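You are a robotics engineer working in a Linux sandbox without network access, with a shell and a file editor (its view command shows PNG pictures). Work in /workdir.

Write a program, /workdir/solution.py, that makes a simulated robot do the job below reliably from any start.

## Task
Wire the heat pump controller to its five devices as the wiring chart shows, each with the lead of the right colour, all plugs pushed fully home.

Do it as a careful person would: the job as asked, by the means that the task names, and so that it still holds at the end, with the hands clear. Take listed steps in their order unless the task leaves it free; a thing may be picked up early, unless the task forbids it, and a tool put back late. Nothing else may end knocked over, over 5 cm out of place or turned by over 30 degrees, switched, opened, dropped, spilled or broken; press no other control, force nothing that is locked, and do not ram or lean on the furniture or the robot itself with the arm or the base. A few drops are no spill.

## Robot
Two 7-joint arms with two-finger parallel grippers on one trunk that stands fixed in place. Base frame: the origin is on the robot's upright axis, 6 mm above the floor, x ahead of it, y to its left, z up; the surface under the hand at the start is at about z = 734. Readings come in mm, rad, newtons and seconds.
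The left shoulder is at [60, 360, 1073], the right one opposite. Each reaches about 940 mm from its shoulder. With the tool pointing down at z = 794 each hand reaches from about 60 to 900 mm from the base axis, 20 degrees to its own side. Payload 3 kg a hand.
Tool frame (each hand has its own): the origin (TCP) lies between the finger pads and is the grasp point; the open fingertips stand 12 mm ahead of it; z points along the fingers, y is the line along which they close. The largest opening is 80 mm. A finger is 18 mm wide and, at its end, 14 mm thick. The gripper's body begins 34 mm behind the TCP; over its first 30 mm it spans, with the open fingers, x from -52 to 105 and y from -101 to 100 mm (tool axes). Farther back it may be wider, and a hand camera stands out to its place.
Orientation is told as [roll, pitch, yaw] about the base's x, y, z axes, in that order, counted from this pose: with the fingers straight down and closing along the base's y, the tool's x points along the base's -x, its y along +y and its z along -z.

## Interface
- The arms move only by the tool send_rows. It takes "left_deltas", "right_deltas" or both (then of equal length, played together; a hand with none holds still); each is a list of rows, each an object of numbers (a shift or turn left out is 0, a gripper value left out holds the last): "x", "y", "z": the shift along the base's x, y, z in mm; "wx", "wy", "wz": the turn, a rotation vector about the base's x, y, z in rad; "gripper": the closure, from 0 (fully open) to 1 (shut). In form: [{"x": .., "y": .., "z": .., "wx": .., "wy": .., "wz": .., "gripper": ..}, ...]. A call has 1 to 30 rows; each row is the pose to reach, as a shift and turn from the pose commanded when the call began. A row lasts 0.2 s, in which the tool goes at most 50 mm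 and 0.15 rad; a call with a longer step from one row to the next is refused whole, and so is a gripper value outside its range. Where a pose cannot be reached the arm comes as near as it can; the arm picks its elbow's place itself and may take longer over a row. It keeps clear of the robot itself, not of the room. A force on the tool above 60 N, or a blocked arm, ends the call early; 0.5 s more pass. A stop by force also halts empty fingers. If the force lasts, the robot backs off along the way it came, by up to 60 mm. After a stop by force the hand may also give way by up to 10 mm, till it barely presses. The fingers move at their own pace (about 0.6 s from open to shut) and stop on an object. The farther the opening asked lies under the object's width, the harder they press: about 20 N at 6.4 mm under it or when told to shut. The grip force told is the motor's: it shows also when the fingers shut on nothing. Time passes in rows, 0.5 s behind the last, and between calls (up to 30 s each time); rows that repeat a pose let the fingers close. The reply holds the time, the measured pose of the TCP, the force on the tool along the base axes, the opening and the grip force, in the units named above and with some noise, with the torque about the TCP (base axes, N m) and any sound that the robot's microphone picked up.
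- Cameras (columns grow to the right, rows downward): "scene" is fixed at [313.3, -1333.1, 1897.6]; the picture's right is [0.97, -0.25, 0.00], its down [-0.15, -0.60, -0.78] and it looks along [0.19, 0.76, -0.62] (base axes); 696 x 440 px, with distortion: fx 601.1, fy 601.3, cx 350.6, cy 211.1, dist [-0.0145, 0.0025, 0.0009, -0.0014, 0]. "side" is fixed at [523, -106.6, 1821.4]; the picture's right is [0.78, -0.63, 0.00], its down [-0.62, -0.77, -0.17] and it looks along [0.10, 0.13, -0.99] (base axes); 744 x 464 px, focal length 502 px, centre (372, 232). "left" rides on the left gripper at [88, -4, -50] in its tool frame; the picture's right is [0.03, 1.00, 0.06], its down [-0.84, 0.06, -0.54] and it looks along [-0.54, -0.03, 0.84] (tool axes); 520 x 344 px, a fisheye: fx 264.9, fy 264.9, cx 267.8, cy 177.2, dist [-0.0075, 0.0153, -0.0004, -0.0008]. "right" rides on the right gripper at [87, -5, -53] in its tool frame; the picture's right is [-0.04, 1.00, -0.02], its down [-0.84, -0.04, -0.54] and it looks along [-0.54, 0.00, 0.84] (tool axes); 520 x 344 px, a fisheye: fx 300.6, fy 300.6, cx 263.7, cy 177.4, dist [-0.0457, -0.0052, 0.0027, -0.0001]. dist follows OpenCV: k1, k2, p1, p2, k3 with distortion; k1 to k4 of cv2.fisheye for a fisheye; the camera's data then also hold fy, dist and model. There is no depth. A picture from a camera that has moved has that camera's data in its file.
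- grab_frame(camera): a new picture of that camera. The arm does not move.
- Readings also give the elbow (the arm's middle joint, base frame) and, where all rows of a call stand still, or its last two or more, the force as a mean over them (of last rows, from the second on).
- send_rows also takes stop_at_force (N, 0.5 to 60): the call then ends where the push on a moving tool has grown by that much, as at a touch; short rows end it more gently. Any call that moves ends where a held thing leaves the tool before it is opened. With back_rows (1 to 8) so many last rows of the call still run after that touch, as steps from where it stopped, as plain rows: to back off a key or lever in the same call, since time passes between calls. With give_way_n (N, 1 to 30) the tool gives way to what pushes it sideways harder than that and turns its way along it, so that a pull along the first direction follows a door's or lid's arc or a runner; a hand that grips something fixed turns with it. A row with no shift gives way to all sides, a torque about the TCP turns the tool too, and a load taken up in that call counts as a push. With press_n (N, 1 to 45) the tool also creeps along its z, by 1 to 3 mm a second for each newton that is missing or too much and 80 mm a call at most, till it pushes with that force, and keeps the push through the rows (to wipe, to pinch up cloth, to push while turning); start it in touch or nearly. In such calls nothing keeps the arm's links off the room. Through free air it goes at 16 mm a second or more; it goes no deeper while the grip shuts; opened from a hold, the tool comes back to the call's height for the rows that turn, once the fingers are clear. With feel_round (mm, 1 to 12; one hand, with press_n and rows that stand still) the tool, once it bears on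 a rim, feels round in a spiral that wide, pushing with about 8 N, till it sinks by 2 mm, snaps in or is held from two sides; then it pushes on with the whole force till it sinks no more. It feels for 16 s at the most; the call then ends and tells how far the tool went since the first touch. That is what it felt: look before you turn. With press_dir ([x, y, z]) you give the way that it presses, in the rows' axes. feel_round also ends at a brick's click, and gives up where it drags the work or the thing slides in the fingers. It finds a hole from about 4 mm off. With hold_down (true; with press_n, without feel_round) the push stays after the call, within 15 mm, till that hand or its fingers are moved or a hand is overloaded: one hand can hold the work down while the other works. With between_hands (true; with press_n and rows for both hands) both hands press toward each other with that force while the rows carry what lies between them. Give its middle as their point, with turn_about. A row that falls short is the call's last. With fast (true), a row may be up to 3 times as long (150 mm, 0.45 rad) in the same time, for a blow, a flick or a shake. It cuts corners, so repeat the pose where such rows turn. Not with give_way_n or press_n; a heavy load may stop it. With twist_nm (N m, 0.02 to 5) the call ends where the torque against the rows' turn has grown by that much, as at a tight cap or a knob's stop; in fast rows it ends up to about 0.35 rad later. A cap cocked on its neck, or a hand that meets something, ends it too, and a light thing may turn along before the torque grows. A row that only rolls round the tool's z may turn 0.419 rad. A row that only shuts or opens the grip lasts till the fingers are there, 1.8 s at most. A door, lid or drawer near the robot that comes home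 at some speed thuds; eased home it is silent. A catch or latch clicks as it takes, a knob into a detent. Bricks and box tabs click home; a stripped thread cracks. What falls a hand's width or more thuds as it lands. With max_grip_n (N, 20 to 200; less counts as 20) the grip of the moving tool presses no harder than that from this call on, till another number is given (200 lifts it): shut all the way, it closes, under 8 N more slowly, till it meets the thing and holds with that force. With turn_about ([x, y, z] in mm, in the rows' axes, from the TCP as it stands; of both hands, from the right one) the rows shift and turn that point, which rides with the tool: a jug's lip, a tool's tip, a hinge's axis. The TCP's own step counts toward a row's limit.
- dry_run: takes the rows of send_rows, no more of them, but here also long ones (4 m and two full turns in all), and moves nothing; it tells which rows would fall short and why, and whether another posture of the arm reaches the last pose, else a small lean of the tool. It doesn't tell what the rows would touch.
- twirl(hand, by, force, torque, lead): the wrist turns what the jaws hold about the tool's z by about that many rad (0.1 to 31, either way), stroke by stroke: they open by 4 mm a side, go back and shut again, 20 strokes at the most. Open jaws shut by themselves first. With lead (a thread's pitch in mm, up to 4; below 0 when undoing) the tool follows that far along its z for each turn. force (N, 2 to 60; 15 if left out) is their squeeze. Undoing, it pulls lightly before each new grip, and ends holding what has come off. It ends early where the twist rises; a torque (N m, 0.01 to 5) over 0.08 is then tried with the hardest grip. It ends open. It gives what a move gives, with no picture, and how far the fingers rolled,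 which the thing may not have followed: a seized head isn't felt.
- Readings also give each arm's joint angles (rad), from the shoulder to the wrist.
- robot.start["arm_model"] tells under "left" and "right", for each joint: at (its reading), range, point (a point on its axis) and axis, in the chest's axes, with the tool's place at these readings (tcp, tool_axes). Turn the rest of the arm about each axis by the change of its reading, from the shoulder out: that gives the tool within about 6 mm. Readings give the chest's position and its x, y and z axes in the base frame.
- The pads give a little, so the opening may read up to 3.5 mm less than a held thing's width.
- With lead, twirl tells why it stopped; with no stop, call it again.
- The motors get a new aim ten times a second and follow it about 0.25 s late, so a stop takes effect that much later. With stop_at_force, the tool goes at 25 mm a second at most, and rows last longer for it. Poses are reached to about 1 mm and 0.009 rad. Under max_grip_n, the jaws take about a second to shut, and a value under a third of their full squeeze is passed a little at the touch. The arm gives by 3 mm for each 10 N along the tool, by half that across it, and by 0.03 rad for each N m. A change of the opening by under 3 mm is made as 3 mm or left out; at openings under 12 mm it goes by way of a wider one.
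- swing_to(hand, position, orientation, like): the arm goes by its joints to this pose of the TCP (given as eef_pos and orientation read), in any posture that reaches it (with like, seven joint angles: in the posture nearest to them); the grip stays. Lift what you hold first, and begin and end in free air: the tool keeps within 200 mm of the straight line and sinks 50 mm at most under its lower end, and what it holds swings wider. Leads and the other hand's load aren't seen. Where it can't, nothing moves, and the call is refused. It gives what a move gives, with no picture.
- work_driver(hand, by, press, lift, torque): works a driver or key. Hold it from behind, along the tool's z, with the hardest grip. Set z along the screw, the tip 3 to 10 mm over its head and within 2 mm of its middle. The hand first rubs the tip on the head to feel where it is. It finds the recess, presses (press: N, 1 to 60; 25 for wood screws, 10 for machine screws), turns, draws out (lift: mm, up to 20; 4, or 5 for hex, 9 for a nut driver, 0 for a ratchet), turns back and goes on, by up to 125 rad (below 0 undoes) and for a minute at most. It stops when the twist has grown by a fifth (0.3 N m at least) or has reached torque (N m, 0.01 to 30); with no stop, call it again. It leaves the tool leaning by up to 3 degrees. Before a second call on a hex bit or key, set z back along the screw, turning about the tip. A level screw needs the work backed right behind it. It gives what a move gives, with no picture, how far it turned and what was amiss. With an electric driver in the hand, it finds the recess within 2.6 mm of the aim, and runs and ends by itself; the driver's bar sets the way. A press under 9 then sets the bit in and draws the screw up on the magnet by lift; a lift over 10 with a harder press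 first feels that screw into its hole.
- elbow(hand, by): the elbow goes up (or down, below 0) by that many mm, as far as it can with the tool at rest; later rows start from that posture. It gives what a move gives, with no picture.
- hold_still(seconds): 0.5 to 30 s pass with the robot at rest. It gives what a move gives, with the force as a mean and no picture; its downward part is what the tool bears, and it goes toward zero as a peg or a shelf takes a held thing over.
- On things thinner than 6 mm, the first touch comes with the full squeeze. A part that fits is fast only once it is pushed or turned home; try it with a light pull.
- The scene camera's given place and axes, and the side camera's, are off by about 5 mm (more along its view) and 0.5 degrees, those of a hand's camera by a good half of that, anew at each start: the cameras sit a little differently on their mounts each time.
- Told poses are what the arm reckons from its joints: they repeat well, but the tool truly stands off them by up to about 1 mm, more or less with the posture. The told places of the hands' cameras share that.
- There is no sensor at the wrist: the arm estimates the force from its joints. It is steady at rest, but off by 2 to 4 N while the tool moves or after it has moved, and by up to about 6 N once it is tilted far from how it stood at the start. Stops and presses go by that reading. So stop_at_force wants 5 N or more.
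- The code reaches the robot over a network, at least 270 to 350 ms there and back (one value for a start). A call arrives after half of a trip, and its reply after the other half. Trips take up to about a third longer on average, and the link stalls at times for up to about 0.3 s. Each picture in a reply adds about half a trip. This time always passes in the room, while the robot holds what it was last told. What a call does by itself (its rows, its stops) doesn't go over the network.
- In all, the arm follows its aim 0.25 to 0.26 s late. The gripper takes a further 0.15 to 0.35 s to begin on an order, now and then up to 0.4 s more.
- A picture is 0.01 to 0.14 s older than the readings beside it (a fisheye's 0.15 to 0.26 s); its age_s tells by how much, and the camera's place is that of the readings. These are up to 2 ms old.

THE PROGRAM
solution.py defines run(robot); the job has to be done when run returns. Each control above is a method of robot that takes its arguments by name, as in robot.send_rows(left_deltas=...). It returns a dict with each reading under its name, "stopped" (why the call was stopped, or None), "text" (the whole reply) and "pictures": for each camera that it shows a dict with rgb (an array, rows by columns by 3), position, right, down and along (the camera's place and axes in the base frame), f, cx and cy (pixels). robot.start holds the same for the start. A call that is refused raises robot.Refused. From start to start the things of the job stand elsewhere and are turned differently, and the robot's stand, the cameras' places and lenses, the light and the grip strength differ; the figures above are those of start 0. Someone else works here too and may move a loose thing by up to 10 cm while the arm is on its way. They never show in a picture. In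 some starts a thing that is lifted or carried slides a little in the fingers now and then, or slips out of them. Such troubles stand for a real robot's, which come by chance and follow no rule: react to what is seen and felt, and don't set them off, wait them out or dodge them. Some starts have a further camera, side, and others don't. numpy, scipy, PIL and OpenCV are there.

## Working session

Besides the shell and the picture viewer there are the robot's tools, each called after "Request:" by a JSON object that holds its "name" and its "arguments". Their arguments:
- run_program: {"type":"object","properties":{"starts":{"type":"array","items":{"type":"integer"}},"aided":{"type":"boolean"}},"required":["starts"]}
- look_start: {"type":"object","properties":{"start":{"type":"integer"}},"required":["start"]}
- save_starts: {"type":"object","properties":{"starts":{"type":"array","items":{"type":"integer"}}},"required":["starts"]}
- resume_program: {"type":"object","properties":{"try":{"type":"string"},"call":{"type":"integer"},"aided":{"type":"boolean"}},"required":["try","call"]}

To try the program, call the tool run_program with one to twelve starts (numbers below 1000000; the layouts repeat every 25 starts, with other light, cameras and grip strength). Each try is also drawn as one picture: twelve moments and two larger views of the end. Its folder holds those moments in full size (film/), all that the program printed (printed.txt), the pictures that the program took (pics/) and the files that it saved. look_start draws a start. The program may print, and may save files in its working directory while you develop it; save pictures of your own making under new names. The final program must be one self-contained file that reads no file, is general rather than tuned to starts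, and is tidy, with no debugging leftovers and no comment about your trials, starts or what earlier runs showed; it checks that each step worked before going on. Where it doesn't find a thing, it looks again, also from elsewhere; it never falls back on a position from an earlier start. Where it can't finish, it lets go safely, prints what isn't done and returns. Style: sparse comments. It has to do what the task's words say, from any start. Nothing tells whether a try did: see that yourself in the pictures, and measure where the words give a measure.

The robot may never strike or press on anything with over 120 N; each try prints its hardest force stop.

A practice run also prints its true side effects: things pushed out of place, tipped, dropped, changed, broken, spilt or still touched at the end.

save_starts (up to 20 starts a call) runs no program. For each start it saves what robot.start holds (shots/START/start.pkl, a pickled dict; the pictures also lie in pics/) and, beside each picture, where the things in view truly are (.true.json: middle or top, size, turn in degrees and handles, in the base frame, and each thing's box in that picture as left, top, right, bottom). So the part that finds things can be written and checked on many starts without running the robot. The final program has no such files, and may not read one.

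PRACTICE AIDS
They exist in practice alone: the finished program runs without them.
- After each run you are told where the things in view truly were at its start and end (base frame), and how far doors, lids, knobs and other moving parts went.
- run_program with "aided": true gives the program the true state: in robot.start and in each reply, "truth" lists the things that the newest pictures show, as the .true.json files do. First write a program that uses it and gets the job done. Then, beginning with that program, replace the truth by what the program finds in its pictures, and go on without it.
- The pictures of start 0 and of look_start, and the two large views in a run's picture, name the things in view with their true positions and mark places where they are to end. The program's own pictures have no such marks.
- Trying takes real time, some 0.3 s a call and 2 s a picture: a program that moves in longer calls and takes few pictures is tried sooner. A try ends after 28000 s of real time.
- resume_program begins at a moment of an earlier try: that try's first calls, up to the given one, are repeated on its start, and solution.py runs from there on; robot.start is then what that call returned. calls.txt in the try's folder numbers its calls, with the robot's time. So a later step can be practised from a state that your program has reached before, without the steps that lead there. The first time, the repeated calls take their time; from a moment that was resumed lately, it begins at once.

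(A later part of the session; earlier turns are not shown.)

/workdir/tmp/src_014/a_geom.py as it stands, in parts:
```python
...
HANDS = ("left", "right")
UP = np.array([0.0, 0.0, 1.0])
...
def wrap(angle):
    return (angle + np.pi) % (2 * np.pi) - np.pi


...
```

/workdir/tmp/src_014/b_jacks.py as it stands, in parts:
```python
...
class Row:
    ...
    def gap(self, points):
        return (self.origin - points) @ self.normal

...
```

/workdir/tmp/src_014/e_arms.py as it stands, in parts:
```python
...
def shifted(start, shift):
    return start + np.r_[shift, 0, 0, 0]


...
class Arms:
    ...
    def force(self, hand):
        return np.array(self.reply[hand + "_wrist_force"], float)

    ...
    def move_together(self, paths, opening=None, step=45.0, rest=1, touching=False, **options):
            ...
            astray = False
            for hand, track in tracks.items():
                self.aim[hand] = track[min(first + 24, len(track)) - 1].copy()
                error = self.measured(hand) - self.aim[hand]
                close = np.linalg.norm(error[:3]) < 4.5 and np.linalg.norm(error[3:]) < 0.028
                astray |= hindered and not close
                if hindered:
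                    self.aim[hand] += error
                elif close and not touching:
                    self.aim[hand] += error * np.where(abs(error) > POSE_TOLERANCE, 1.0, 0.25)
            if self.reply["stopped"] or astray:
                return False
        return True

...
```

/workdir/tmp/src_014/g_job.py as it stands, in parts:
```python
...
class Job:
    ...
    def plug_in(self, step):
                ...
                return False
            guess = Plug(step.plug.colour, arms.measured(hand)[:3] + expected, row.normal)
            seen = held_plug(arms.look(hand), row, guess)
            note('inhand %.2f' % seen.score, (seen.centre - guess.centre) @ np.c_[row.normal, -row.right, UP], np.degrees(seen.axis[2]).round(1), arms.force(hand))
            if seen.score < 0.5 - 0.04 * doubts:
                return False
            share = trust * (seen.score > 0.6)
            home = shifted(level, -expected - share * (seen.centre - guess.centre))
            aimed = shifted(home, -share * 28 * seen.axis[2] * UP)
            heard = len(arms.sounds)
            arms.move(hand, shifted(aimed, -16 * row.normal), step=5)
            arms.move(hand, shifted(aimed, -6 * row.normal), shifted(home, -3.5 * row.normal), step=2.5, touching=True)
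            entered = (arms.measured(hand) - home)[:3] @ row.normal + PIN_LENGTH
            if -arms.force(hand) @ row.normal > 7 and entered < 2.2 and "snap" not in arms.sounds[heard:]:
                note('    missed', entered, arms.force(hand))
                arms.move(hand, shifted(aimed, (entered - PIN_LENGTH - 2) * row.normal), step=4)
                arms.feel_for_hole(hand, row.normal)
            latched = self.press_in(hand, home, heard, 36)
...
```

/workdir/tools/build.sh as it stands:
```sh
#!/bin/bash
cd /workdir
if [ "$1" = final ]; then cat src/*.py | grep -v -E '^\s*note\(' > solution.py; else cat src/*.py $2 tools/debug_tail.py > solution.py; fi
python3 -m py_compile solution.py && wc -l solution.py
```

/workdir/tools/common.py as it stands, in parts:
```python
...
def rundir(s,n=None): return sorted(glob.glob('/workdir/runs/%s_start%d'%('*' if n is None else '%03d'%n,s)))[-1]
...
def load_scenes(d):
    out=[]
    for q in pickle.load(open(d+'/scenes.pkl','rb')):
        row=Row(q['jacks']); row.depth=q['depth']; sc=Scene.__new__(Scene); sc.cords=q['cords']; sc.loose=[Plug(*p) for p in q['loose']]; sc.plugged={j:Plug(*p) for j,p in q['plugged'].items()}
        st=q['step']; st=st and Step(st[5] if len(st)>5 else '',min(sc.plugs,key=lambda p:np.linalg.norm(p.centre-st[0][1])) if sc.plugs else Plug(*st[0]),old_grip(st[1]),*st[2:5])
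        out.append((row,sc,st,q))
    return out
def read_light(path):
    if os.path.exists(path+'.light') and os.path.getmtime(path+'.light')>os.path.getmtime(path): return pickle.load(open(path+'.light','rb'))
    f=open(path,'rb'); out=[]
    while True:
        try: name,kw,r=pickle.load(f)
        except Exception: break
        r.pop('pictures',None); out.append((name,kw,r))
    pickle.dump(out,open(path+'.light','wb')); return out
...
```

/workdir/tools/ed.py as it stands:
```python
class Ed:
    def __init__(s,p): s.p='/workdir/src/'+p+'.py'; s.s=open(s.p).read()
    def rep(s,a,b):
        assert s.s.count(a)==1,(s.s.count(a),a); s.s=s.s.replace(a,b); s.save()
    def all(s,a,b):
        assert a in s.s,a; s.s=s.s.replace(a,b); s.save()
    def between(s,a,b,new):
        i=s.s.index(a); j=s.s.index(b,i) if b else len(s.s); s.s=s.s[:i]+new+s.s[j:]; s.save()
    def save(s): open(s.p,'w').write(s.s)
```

View /workdir/runs/014_start13/film.png

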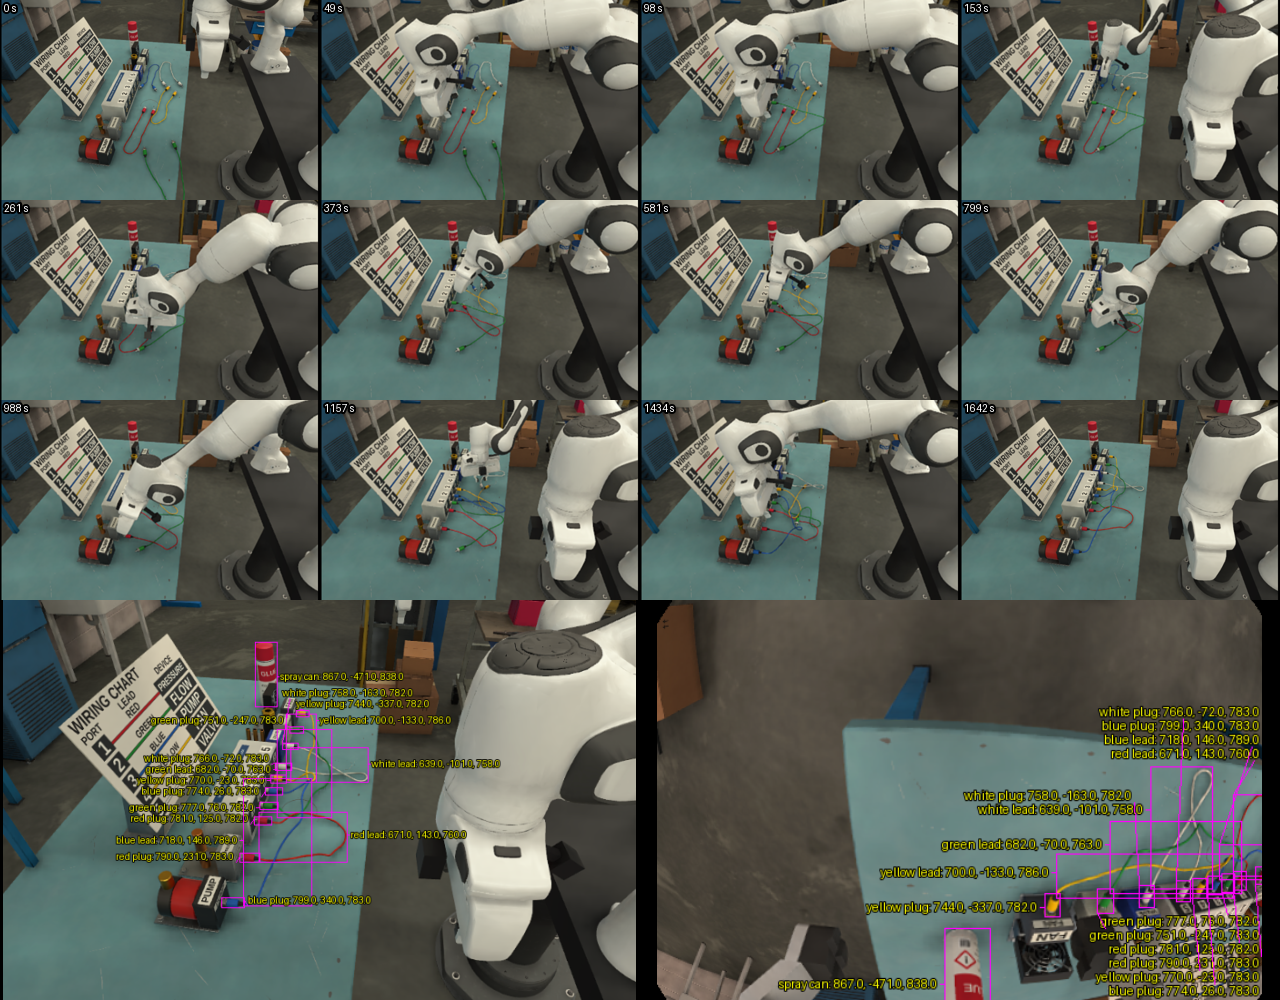

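```bash
cd /workdir && cat tools/common.py | head -60; cat > tools/seats.py <<'E'
# seats.py RUN [START..] : true final shortfall of each plug (aided runs)
exec(open('/workdir/tools/common.py').read())
n=int(sys.argv[1]); S=list(map(int,sys.argv[2:])) or sorted(int(d.split('start')[1]) for d in glob.glob('/workdir/runs/%03d_start*'%n))
for s in S:
    d=rundir(s,n); L=read_light(d+'/log.pkl'); Q=load_scenes(d); row,sc=Q[-1][:2]; o=[]
    for j,jack in enumerate(row.jacks):
        x=None
        for name,kw,r in L[::-1]:
            T=[t for t in r.get('truth',[]) if t['name'].endswith(' plug') and np.linalg.norm(t['centre']-jack)<28 and t['centre'][2]>jack[2]-8]
            if T: x=(T[0]['centre']-jack)@row.normal+14.3*row.scale; break
        seen=(row.gap(sc.plugged[j].centre)-row.gap(jack)-19.7*row.scale) if j in sc.plugged else np.nan
        o.append('%5.1f/%4.1f'%(x,-seen) if x is not None else '   none   ')
    print('%3d'%s,*o)
E
python3 tools/seats.py 14; for s in 0 7 10 11 13 14 15 16 17 18 19 21; do echo -n "$s: "; tools/brief.sh 14 $s | grep -v ' L0 ' | grep -E 'lay_|haul|push' | grep -o ' w[0-9.]\+' | tr -d '\n'; echo; done
```

```text
import pickle,sys,glob,json,time,os
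sys.path.insert(0,'/workdir/tools'); from mont import mont
for _f in sorted(glob.glob('/workdir/src/*.py')): exec(compile(open(_f).read(),_f,'exec'))
np.set_printoptions(precision=2,suppress=True,linewidth=170)
def load_views(path):
    out=[]
    for r in pickle.load(open(path,'rb')):
        c=list(r['pictures'])[0]; v=View(r['pictures'][c]); v.hand=c; v.truth=r.get('truth'); s=r['state']; v.state=s
        if c in HANDS: v.tcp=np.array(s[c+'_eef_pos']); v.tool=tool_axes(*s[c+'_orientation'])
        out.append(v)
    return out
def note(*a): print(*a)
def read_log(path):
    f=open(path,'rb'); out=[]
    while True:
        try: name,kw,r=pickle.load(f)
        except Exception: return out
        if name!='start':
            for p in r['pictures'].values(): p['rgb']=cv2.imdecode(p['rgb'],1)
        out.append((name,kw,r))
class Replay:
    class Refused(Exception): pass
    class End(BaseException): pass
    def __init__(s,d,stop=None):
        s.log=read_log(d+'/log.pkl'); s.start=s.log[0][2]; s.n=0; s.stop=stop
    def __getattr__(s,name):
        def call(**kw):
            if s.n+1>=len(s.log) or s.n==s.stop: raise Replay.End()
            s.n+=1
            if s.log[s.n][0]!=name: print('diverged at',s.n); raise Replay.End()
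            return s.log[s.n][2]
        return call
def rundir(s,n=None): return sorted(glob.glob('/workdir/runs/%s_start%d'%('*' if n is None else '%03d'%n,s)))[-1]
PAL=np.array([(255,0,0),(0,200,0),(0,60,255),(255,220,0),(255,255,255),(255,0,255),(50,50,50)],float)
def layer_img(v):
    im=np.clip(v.layers[:7].transpose(1,2,0)@PAL,0,255); im[v.layers[SHOWN]==0]=(90,60,30); return np.uint8(im)

VERBOSE=False
def true_plugs(tr):
    out=[]
    for t in tr:
        if t['name'].endswith(' plug'):
            d=direction(np.radians(t['yaw']+90)); out.append(Plug(t['name'].split()[0],np.array(t['centre'])-4.5*d,d,t['tilt']))
    return out
def draw_map(row,clouds,plugs=(),k=1.0,extra=()):
    W,H=int(1000*k),int(520*k); im=np.full((H,W,3),70,np.uint8)
    P=lambda p:(int((500-row.side(p))*k),int((30+row.gap(p))*k)); Z=lambda p:(int((500-row.side(p))*k),int((510-(p[2]-row.table))*k))
    cv2.line(im,(0,int(30*k)),(W,int(30*k)),(0,0,0)); cv2.line(im,(0,int(510*k)),(W,int(510*k)),(0,0,0))
    for j in row.jacks: cv2.circle(im,P(j),5,(200,160,0),1)
    for c,pts in clouds.items():
        col=PAL[COLOURS.index(c)]
        for p in pts:
            cv2.circle(im,P(p),1,tuple(col*(0.6+0.4*min(1,(p[2]-row.table)/30))),-1); cv2.circle(im,Z(p),1,tuple(col),-1)
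    for p in plugs:
        col=tuple(PAL[COLOURS.index(p.colour)])
        cv2.line(im,P(p.centre-6*p.axis),P(p.centre+12*p.axis),col,int(11*k)); cv2.line(im,P(p.centre-20*p.axis),P(p.centre+29*p.axis),(0,0,0),2)
    for p in extra: cv2.circle(im,P(p),1,(255,0,255),-1)
    return im
def draw_step(row,scene,steps,k=0.52):
    im=draw_map(row,scene.cords,scene.plugs,k)[:int(350*k)].copy()
  0  -0.1/-0.8  -0.5/ 0.2  -0.3/-0.2  -0.5/-0.6  -0.5/-0.6  -0.6/-0.2  -0.7/ 0.4  -0.8/ 0.6  -0.5/-0.2  -0.3/ 0.0
  7  -1.9/-1.0  -1.5/-0.8  -0.6/-0.2  -0.9/-1.2  -1.3/-0.2  -0.5/-0.2  -0.8/ 0.2  -0.9/ 0.0   0.2/ 0.0  -0.5/-0.2
 10  -1.1/-1.3  -0.8/-0.9  -0.9/-1.3  -0.4/-0.9  -0.9/-0.5  -0.6/-1.1  -1.1/ 0.1  -1.5/-0.7  -1.3/-1.3  -1.8/-0.3
 11  -0.7/-0.1  -0.3/-0.5  -1.2/-1.1  -0.9/-0.5  -0.5/-0.3  -0.2/-0.3  -0.9/-0.7  -0.3/-0.3   0.1/-0.3  -0.5/-0.3
 13  -1.6/-1.1  -1.5/-0.9  -1.8/-1.3  -1.8/-1.7  -0.5/-0.9  -0.4/-0.7  -0.4/-0.3  -1.3/-0.9  -1.0/-0.3  -1.3/-0.9
 14  -0.9/ 0.0  -1.0/ 0.0  -0.8/ 0.0  -0.9/ 0.0  -1.0/ 0.4  -2.1/-1.4  -1.2/ 0.4  -0.8/-1.0  -0.1/ 0.0  -2.2/-1.6
 15  -0.7/-0.4  -0.3/ 0.0  -1.3/-2.0  -0.6/-0.6  -0.9/-0.2  -0.3/ 0.2  -0.5/ 0.4  -0.9/ 0.0  -0.1/ 0.8  -0.2/ 0.4
 16  -1.0/-0.1   0.0/ 0.3  -0.4/ 0.3  -0.4/-0.1  -0.5/ 0.1  -0.5/ 0.3  -0.5/ 0.5  -0.6/-0.7  -0.4/-0.1  -1.2/-0.1
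 17  -0.8/ 0.2  -0.9/-0.0  -1.0/ 0.6  -1.5/-0.6  -0.9/-0.2  -1.4/ 0.2  -0.7/ 0.2  -0.9/-0.0  -0.7/ 0.4  -0.8/-0.4
 18  -1.5/-0.3  -0.9/ 0.5  -0.7/ 0.7  -0.9/-0.5  -0.2/ 0.3  -0.7/ 0.3  -1.1/ 0.7  -1.0/-0.1  -0.9/ 0.3  -2.9/-0.9
 19  -0.6/-0.3   0.0/ 0.5  -0.1/ 0.3  -0.2/-0.5  -0.2/ 0.1  -0.3/ 0.5  -0.5/ 0.3  -0.5/ 0.3  -0.3/-0.5  -0.6/-0.1
 21   0.1/-0.6   0.2/ 0.2  -0.3/-0.4  -0.4/-0.2  -0.6/-0.8  -0.6/ 0.4   0.2/-0.2  -0.2/-0.8   0.0/-0.0  -0.8/-0.4
0:  w3.0 w3.0 w3.2 w3.2 w0.0 w3.2 w3.0 w3.2 w3.0
7:  w2.8 w2.5 w2.8 w2.5 w2.5
10:  w2.8 w0.0 w0.0 w0.0 w2.8 w2.5 w2.8 w2.8 w2.8 w2.8 w2.8
11:  w2.5 w2.9 w2.2
13:  w2.6 w0.0 w0.0 w0.0 w0.0 w0.0 w0.0 w0.0 w0.0 w0.0 w0.0 w0.0 w0.0 w0.0 w0.0 w2.6 w5.3 w2.6 w2.1 w2.2 w2.2 w2.2
14:  w1.7 w0.7 w1.7 w1.3 w1.7
15:  w2.2 w2.5 w2.6 w2.0 w2.6
16:  w1.1 w1.5 w2.1
17:  w3.1 w3.1 w3.1 w3.1 w3.1
18:  w1.9 w2.2 w2.6 w2.6 w1.9
19:  w2.5 w2.2 w2.2 w2.5
21:  w3.2 w3.0 w3.0 w3.2 w3.0 w3.2 w3.0 w3.2 w3.0
```

```bash
cd /workdir && cat > tools/seatseries.py <<'E'
# seatseries.py RUN S:jack,jack : true depth of a plug over time (only changes)
exec(open('/workdir/tools/common.py').read())
n=int(sys.argv[1])
for a in sys.argv[2:]:
    s,js=a.split(':'); s=int(s); d=rundir(s,n); L=read_light(d+'/log.pkl'); Q=load_scenes(d); row=Q[-1][0]
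    for j in map(int,js.split(',')):
        jack=row.jacks[j]; o=[]; last=None
        for k,(name,kw,r) in enumerate(L):
            T=[t for t in r.get('truth',[]) if t['name'].endswith(' plug') and np.linalg.norm(t['centre']-jack)<28 and t['centre'][2]>jack[2]-8]
            if not T: continue
            x=(T[0]['centre']-jack)@row.normal+14.3*row.scale; hd=str(r.get('heard') or '')
            if last is None or abs(x-last)>0.25 or 'pop' in hd:
                f=[-np.dot(r[h+'_wrist_force'],row.normal) for h in HANDS] if name=='send_rows' else [0]
                o.append('@%d %.1f:%.0f%s(t%d y%d)'%(k,x,max(f),hd,T[0]['tilt']-90,np.degrees(wrap(np.radians(T[0]['yaw']+90)-row.yaw)))); last=x
        print(s,j,*o[:30])
E
python3 tools/seatseries.py 14 18:9,0 14:5,9 13:3,2 7:0 10:9 0:6; python3 - <<'E'
exec(open('/workdir/tools/common.py').read())
L=read_light(rundir(13,14)+'/log.pkl'); print([t for t in L[-3][2]['truth'] if 'green plug' in t['name']])
E
```

```text
18 9 @320 -8.8:9(t5 y0) @321 -7.8:14(t5 y0) @322 -6.8:22(t5 y0) @323 -5.8:29(t5 y0) @324 -2.8:29snap(t5 y0)
18 0 @239 -7.5:13(t-2 y0) @241 -4.5:21(t-2 y0) @242 -1.5:21snap(t-2 y0)
14 5 @223 -7.1:2(t0 y0) @224 -5.1:5(t0 y0) @225 -1.1:4snap(t0 y0) @268 -2.1:0(t3 y0)
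14 9 @50 -5.2:3(t0 y0) @51 -3.2:3(t0 y0) @52 -1.2:6snap(t0 y0) @268 -2.2:0(t3 y0)
13 3 @49 -7.8:8(t0 y0) @50 -5.8:14(t0 y0) @51 -1.8:9snap(t0 y0) @52 -0.8:17(t0 y0) @176 -1.7:0(t0 y2) @177 -0.9:0(t0 y-4) @178 -1.9:0(t-2 y-2) @474 -0.8:20(t4 y-1) @479 -1.8:1(t3 y0)
13 2 @148 -8.8:15(t-3 y-1) @149 -9.9:1(t-3 y-1) @150 -5.8:7(t-7 y-1) @153 -4.8:36(t-9 y-1) @159 -1.8:30snap(t-5 y0) @160 -0.8:41(t-5 y0) @720 -1.8:0(t1 y0)
7 0 @355 -8.9:21(t-3 y0) @356 -11.8:2(t-3 y0) @357 -3.9:15(t1 y0) @358 -1.9:17snap(t0 y0)
10 9 @348 -10.7:-0(t0 y0) @350 -9.7:2(t10 y-9) @353 -8.8:19(t23 y-21) @354 -7.8:21(t27 y-23) @356 0.2:11(t60 y-40) @379 -7.8:9(t0 y1) @380 -6.8:14(t0 y0) @381 -4.8:18(t0 y0) @382 -1.8:19snap(t0 y0)
0 6 @50 -5.7:7(t0 y0) @51 -3.7:8(t0 y0) @52 -0.7:8snap(t0 y0) @459 -6.7:4(t0 y0) @460 -4.7:8(t0 y0) @461 -2.7:11(t0 y0) @462 -0.7:13snap(t0 y0)
[{'name': 'green plug', 'centre': [777.0, 76.0, 782.0], 'size': [14.0, 14.0, 49.0], 'yaw': -94.0, 'tilt': 91, 'foot_top_z': [774.0, 790.0]}, {'name': 'green plug', 'centre': [751.0, -247.0, 783.0], 'size': [14.0, 14.0, 49.0], 'yaw': -115.0, 'tilt': 90, 'foot_top_z': [775.0, 790.0]}]
```

```bash
cd /workdir && tools/brief.sh 14 13 | sed -n '5,9p;21,26p'; grep -E 'down|gripped|STEP (5|7|8|20|22) ' runs/014_start13/out.txt | sed -n '11,22p;44,56p' | cut -c1-170; cat tools/pregrasp.py | head -30
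```

```text
3 @119 3+7 r(107,63,7,-98) L lay_ L62 c0.7/2.8 o30 w2.6
4 @137 3+7 r(133,104,9,-89) L plug 2 c0.5/0.5 o24 w14.2 <missed> n5 -2.9:36 <regrip> n5 0.9:41*
5 @171 4+6 r(64,34,7,-52) L plug 1 c3.6/3.6 o41e40 w0.0 <FAILED>
6 @187 4+6 r(51,36,7,-43) L lay_ L38 c2.2/4.2 o33e23 w0.0 <FAILED>
7 @203 4+6 g(23,49,45,0) L push 3 c2.1/2.1 o20 w0.0 <FAILED>
19 @396 4+6 r(47,34,7,-42) L lay_ L122 c1.4/5.0 o25e38 w0.0 <FAILED>
20 @412 4+6 r(46,34,7,-44) L lay_ L158 c-0.0/4.9 o13 w2.6
21 @431 4+6 r(84,136,8,-55) L plug 1 c2.0/2.0 o33e27 w13.1 <missed> n7 -3.7:37 <regrip> n5 8.8:1 <FAILED>
22 @467 4+6 g(22,49,45,0) L push 3 c18.6/18.6 o20 w5.3 n8 -4.2:52
23 @489 4+6 r(36,211,8,-3) L plug 1 c1.0/1.0 o24 w13.3 n5 1.2:27*
24 @515 5+5 b(82,-118,7,124) R lay_ L0 c1.8/3.7 o41 w13.4
[142 33s]   gripped 14.2
[171 38s] STEP 5 t=364 in 4 loose 6 red at gap 64 side 34 h 7 hd -52 rise 0.00 left plug_in 1 cost 3.6/3.6 open 41e40 lean 0.26
[175 38s]   down [ 3.29  0.41  6.95 -0.   -0.02  0.  ] [-1.9 -0.3 -0.4] 40.6
[176 38s]   gripped 0.0
[187 42s] STEP 6 t=397 in 4 loose 6 red at gap 51 side 36 h 7 hd -43 rise 0.00 left lay_down L38 cost 2.2/4.2 open 33e23 lean 0.30
[191 42s]   down [ 3.54  0.17  8.44  0.   -0.02 -0.01] [-0.5  0.1  1.2] 32.8
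[192 42s]   gripped 0.0
[203 46s] STEP 7 t=427 in 4 loose 6 green at gap 23 side 49 h 45 hd 0 rise 0.00 left push_home 3 cost 2.1/2.1 open 20 lean 0.18
[207 46s]   down [ 3.66  0.2   7.31  0.   -0.02 -0.  ] [-0.9  0.3 -1.8] 19.5
[208 46s]   gripped 0.0
[219 50s] STEP 8 t=456 in 4 loose 6 green at gap 23 side 49 h 45 hd 0 rise 0.00 left push_home 3 cost 3.6/3.6 open 20 lean 0.18
[223 50s]   down [ 3.56  0.66  7.21 -0.   -0.02  0.  ] [ 0.2 -0.3  0.4] 19.5
[385 92s]   gripped 0.0
[396 97s] STEP 19 t=781 in 4 loose 6 red at gap 47 side 34 h 7 hd -42 rise 0.00 left lay_down L122 cost 1.4/5.0 open 25e38 lean 0.00
[400 97s]   down [ 4.14  0.5   6.96 -0.01 -0.02  0.  ] [-0.5  0.6  0.2] 25.1
[401 97s]   gripped 0.0
[412 101s] STEP 20 t=813 in 4 loose 6 red at gap 46 side 34 h 7 hd -44 rise 0.00 left lay_down L158 cost -0.0/4.9 open 13 lean 0.00
[417 101s]   down [ 3.68  0.4   7.06 -0.01 -0.02  0.  ] [-0.7 -0.4 -1.3] 12.5
[418 101s]   gripped 2.6
[435 106s]   down [ 3.45  0.5   6.64 -0.   -0.01 -0.  ] [-0.2 -0.8 -0.8] 33.8
[436 106s]   gripped 13.1
[467 110s] STEP 22 t=940 in 4 loose 6 green at gap 22 side 49 h 45 hd 0 rise 0.00 left push_home 3 cost 18.6/18.6 open 20 lean 0.18
[471 110s]   down [ 0.17  0.46  0.31  0.    0.   -0.  ] [-0.6 -1.4  0. ] 20.3
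[472 110s]   gripped 5.3
[493 115s]   down [0.23 0.46 0.25 0.   0.   0.  ] [-1.1 -0.2 -1.2] 25.0
# pregrasp.py S:k,k ... : the pre-grasp picture with the planned point, path and fingers
exec(open('/workdir/tools/common.py').read())
def frames(d,wanted):
    f=open(d+'/log.pkl','rb'); out={}; k=0
    while k<=max(wanted):
        try: name,kw,r=pickle.load(f)
        except Exception: break
        if k in wanted and name=='grab_frame':
            p=r['pictures'][kw['camera']]; p['rgb']=cv2.imdecode(p['rgb'],1); out[k]=(kw['camera'],p,last)
        if name!='grab_frame': last=r
        k+=1
    return out
def as_view(fr,q):
    h,p,r=fr; v=View(p); v.hand=h; v.tool=tool_axes(*r[h+'_orientation']); v.tcp=np.array(r[h+'_eef_pos']); v.opening=r[h+'_grip_width']; return v.remounted(q['mounts'][h])
if __name__=='__main__' and sys.argv[0].endswith('pregrasp.py'):
  ims=[];labs=[]
  for a in sys.argv[1:]:
    s,ks=a.split(':'); d=rundir(int(s)); Q=load_scenes(d); ks=list(map(int,ks.split(',')))
    F=frames(d,{Q[k][3]['n']+j for k in ks for j in range(1,6)})
    for k in ks:
        row,sc,st,q=Q[k]; v=as_view(F[min(j for j in F if j>q['n'])],q)
        c=v.project(st.grip.point); Z=2.4; M=np.float32([[Z,0,190-Z*c[0]],[0,Z,190-Z*c[1]]]); im=cv2.warpAffine(v.rgb,M,(380,380))
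        P=lambda p:tuple(np.int32(v.project(p)@M[:,:2].T+M[:,2]))
        for p in sc.path(st.plug): cv2.circle(im,P(p),1,(255,0,255),-1)
        cv2.circle(im,P(st.grip.point),4,(0,255,255),1); R=tool_axes(*st.grip.pose[3:]); w=st.grip.opening/2
        for e,col in ((0*st.grip.entry,(0,255,255)),(st.grip.entry,(255,160,0))):
            for sg in (1,-1): cv2.polylines(im,[np.int32([P(st.grip.pose[:3]+e+R@[x,sg*y,12]) for x,y in ((-9,w),(9,w),(9,w+14),(-9,w+14))])],True,col)
        ims.append(im); labs.append('%s/%d h%.0f'%(s,k,st.grip.point[2]-row.table))
  mont(ims,'/workdir/tmp/a.png',4,1,labels=labs)
```

```bash
cd /workdir && cat > tools/drift.py <<'E'
# drift.py RUN START.. : calls after which the measured move differs from the commanded one
exec(open('/workdir/tools/common.py').read())
n=int(sys.argv[1])
for s in map(int,sys.argv[2:]):
    L=read_light(rundir(s,n)+'/log.pkl'); prev=L[0][2]
    for k,(name,kw,r) in enumerate(L[1:],1):
        if name=='grab_frame': continue
        if name=='send_rows':
            for h in HANDS:
                rows=kw.get(h+'_deltas') or [{}]
                e=np.array(r[h+'_eef_pos'])-prev[h+'_eef_pos']-[rows[-1].get(c,0) for c in 'xyz']
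                f=max(np.linalg.norm(q[h+'_wrist_force']) for q in (r,prev))
                if np.linalg.norm(e)>3 and f<12: print(s,k,h,e,len(rows),'f%.0f'%f,r['stopped'],[l[:90] for l in r['text'].split('\n') if 'reach' in l],{a:b for a,b in kw.items() if 'deltas' not in a})
        prev=r
E
python3 tools/drift.py 14 13 | head -20; python3 tools/trace.py 14 13 L red 147 166 | cut -c1-200
```

```text
13 54 left [ 4.91 -0.43  0.09] 8 f2 None [] {}
13 77 right [ 4.6 -0.6 -0.3] 5 f3 stopped in row 5 (right hand): it sank and bears again, or is held from two sides; the commanded pose is now the measured one [] {'press_n': 12, 'press_dir': [0.9966476303325621, -0.08181381883574859, 0.0], 'feel_round': 5}
13 83 right [ 5.91 -0.99  0.36] 8 f2 None [] {}
13 110 left [7.24 0.32 1.14] 8 f1 None [] {}
13 162 left [12.82  1.03  5.44] 8 f2 None [] {}
13 176 left [ 1.  -0.1  4.7] 3 f4 None [] {}
13 178 left [-0.42  0.62 -4.99] 8 f3 None [] {}
13 444 left [ 1.2  5.3 -6.5] 5 f8 None [] {'press_n': 12, 'press_dir': [0.9966476303325621, -0.08181381883574859, 0.0], 'feel_round': 5}
13 453 left [ 3.11 -2.05  2.5 ] 3 f2 None [] {}
13 480 left [15.45  0.46  0.25] 8 f1 None [] {}
13 506 left [7.19 0.4  0.43] 8 f2 None [] {}
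13 547 right [ 3.9 -0.6 -0.4] 5 f1 stopped in row 5 (right hand): it sank and bears again, or is held from two sides; the commanded pose is now the measured one [] {'press_n': 12, 'press_dir': [0.9966476303325621, -0.08181381883574859, 0.0], 'feel_round': 5}
13 554 right [ 9.25 -0.5  -0.54] 8 f1 None [] {}
13 616 right [-2.59  1.25 -0.9 ] 8 f9 None [] {}
13 622 right [ 7.54 -0.02  1.12] 8 f2 None [] {}
13 686 left [ 9.77 -0.31  1.15] 8 f3 None [] {}
13 732 right [ 7.91 -0.82  0.42] 8 f4 None [] {}
13 778 right [ 9.48 -0.36  0.38] 8 f3 None [] {}
-- 13 red
147 rel -32.7 0.2 1.6 y-1 t-3 tcp -40.2 -0.6 6.6 F 0.0 0.0 -0.0 T -0.3 -0.0 0.1 
148 rel -23.5 -1.0 0.6 y-1 t-3 tcp -30.7 -1.2 6.1 F -15.0 2.0 3.0 T -0.3 -0.1 0.1 
149 rel -24.6 -0.1 1.6 y-1 t-3 tcp -32.1 -0.6 6.8 F -1.0 -0.0 -2.0 T -0.3 -0.1 -0.1 
150 rel -20.5 -0.8 2.6 y-1 t-7 tcp -27.8 -1.4 8.9 F -7.0 -2.0 -11.0 T -0.1 0.3 -0.2 
151 rel -20.5 -1.8 3.6 y-1 t-8 tcp -27.9 -1.5 9.5 F -17.0 -1.0 -8.0 T -0.1 0.3 -0.2 
152 rel -20.5 -1.8 3.6 y-1 t-8 tcp -27.0 -1.5 9.7 F -25.0 1.0 -4.0 T -0.1 0.2 -0.0 
153 rel -19.5 -1.7 3.6 y-1 t-9 tcp -26.6 -1.5 9.5 F -36.0 2.0 -2.0 T -0.2 0.2 -0.1 
154 rel -19.5 -1.7 2.6 y-1 t-6 tcp -26.9 -1.4 8.7 F -13.0 -1.0 -6.0 T -0.3 0.0 -0.1 
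155 rel -19.5 -0.7 2.6 y-1 t-5 tcp -26.9 -1.4 8.7 F -1.0 0.0 -2.0 T -0.3 -0.1 -0.0 
156 rel -19.5 -1.7 2.6 y0 t-5 tcp -27.0 -1.5 8.6 F -2.0 0.0 -2.0 T -0.3 -0.1 -0.1 
157 rel -19.5 -1.7 2.6 y-1 t-6 tcp -26.8 -1.5 8.9 F -24.0 1.0 -2.0 T -0.3 0.1 -0.0 
158 rel -19.5 -1.7 2.6 y-1 t-6 tcp -26.7 -1.5 9.0 F -31.0 1.0 -1.0 T -0.3 0.0 -0.0 
159 rel -16.5 -1.5 1.6 y0 t-5 tcp -23.3 -1.5 8.0 F -30.0 1.0 -0.0 T -0.2 -0.1 0.0 snap
160 rel -15.5 -1.4 1.6 y0 t-5 tcp -22.8 -1.6 8.0 F -41.0 2.0 3.0 T -0.2 -0.2 0.0 
161 rel -15.5 -1.4 1.6 y0 t-3 tcp -22.8 -1.6 7.9 F -2.0 1.0 -1.0 T -0.3 -0.2 0.0 
162 rel -15.5 -1.4 1.6 y0 t-3 tcp -111.2 0.5 152.8 F 0.0 -0.0 -1.0 T -0.2 0.2 -0.0 
163 tcp 66 231 222 y0 w 79.8 F1 | 15 97 47 y0 t-3 | 61 28 8 y-53 t0 
166 rel -15.5 -1.4 1.6 y0 t-3 tcp -196.9 2.2 191.7 F 1.0 -1.0 -2.0 T -0.1 0.4 -0.0 
```

```bash
cd /workdir && cat > tools/misses.py <<'E'
# misses.py RUN.. : each feel_round: in-hand fit, true tilt, and where the hole was found
exec(open('/workdir/tools/common.py').read())
for n in map(int,sys.argv[1:]):
  for d in sorted(glob.glob('/workdir/runs/%03d_start*'%n)):
    L=read_light(d+'/log.pkl'); Q=load_scenes(d); txt=open(d+'/out.txt').read().split('\n')
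    for i,(row,sc,st,q) in enumerate(Q[:-1]):
        for k in range(q['n'],Q[i+1][3]['n']):
            name,kw,r=L[k]
            if 'feel_round' not in kw: continue
            h=st.grip.hand; B=np.c_[row.normal,-row.right,UP]; j=row.jacks[st.jack]
            T=[t for t in L[k-3][2].get('truth',[]) if t['name']==st.plug.colour+' plug' and np.linalg.norm(t['centre']-j)<45]
            ih=[l for l in txt if l.startswith('[%d '%(k-4)) and 'inhand' in l]
            print(d.split('start')[1],i,st.plug.colour[0],h[0],'j%d'%st.jack,ih and re.sub(' +',' ',ih[0].split('inhand')[1].rsplit('[',1)[0]),'true',T and 't%d y%d'%(T[0]['tilt']-90,np.degrees(wrap(np.radians(T[0]['yaw']+90)-row.yaw))),
              'F',(L[k-2][2][h+'_wrist_force']@B).round(0),'went',((np.array(r[h+'_eef_pos'])-L[k-2][2][h+'_eef_pos'])@B).round(1),str(r['stopped'])[-75:-62])
E
python3 tools/misses.py 13 14
```

```text
10 0 w r j7  0.86 [-0.87 0.32 -0.01] 2.5  true t0 y0 F [-12.  -3.   3.] went [3.8 0.5 0.8] 
10 3 y r j9  0.91 [-0.26 0.35 -1.87] 1.0  true t0 y1 F [-18.   0.   5.] went [4.2 1.2 0. ] 
3 0 r l j2  0.58 [ 2.83 1.69 -1.23] -7.7  true t0 y-12 F [-19.   0.   2.] went [ 5.5 -0.2 -1.8] 
4 11 b l j0  0.82 [ 2.75 -0.23 -0.6 ] -4.9  true t-7 y0 F [-14.   1.   4.] went [ 4.8  1.4 -3.8] 
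8 5 r l j2  0.79 [2.2 0.26 0.65] -1.3  true t0 y0 F [-13.   3.   2.] went [ 1.5 -0.7  2.1] 
9 0 w r j6  0.69 [-1.32 -0.04 0.91] 2.8  true t2 y0 F [-16.  -3.   4.] went [2.9 0.4 2.4] gain, or is h
10 0 w r j7  0.83 [-0.21 0.01 -1.07] 2.1  true t0 y0 F [-13.  -1.   2.] went [4.1 1.3 1. ] 
10 13 y r j9  0.85 [-1.12 -0.07 -5.05] -1.9  true t0 y0 F [-25.   0.   0.] went [ 1.4 -3.  10.7] 
13 1 w r j7  0.79 [ 1.23 -0.16 1.01] 2.0  true t0 y0 F [-14.  -3.   3.] went [ 2.6 -0.4  0.3] gain, or is h
13 4 r l j2  0.90 [1.55 1.33 0.11] -3.7  true t-3 y-1 F [-15.   2.   3.] went [ 2.9 -0.2  2.8] 
13 21 r l j1  0.77 [-0.63 1.6 -6.51] 0.1  true t3 y0 F [-33.  -0.   6.] went [ 0.6  5.4 -7. ] 
13 25 b r j4  0.90 [1.31 0.16 1.63] 1.5  true t0 y0 F [-14.  -4.   2.] went [ 2.  -0.7 -0.4] gain, or is h
18 10 w r j6  0.75 [-0.15 0.23 0.75] -0.6  true t-3 y0 F [-12.  -2.   4.] went [ 1.7 -0.4  3. ] gain, or is h
21 7 w r j6  0.73 [-2.09 -0.17 -1.41] 1.3  true t0 y0 F [-15.  -3.   7.] went [ 7.2 -0.4  1.2] gain, or is h
7 4 r l j1  0.86 [-0.08 0.3 -2.3 ] 0.4  true t0 y0 F [-17.   1.   4.] went [ 4.8 -0.5  1.5] gain, or is h
7 13 b l j0  0.87 [-1.47 0.32 0.87] -2.7  true t-3 y0 F [-21.  -0.   5.] went [ 6.3  0.6 -1. ] 
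```

```bash
cd /workdir && python3 - <<'P'
exec(open('/workdir/tools/ed.py').read())
e=Ed('e_arms')
e.rep('''                elif close and not touching:
''','''                elif not touching and (close or np.linalg.norm(self.force(hand)) < 8):
''')
e=Ed('g_job')
e.rep('''            aimed = shifted(home, -share * 28 * seen.axis[2] * UP)
''','''            aimed = shifted(home, (0.5 - share * 28 * seen.axis[2]) * UP)
''')
P
tools/build.sh debug
```

```text
1535 solution.py
```

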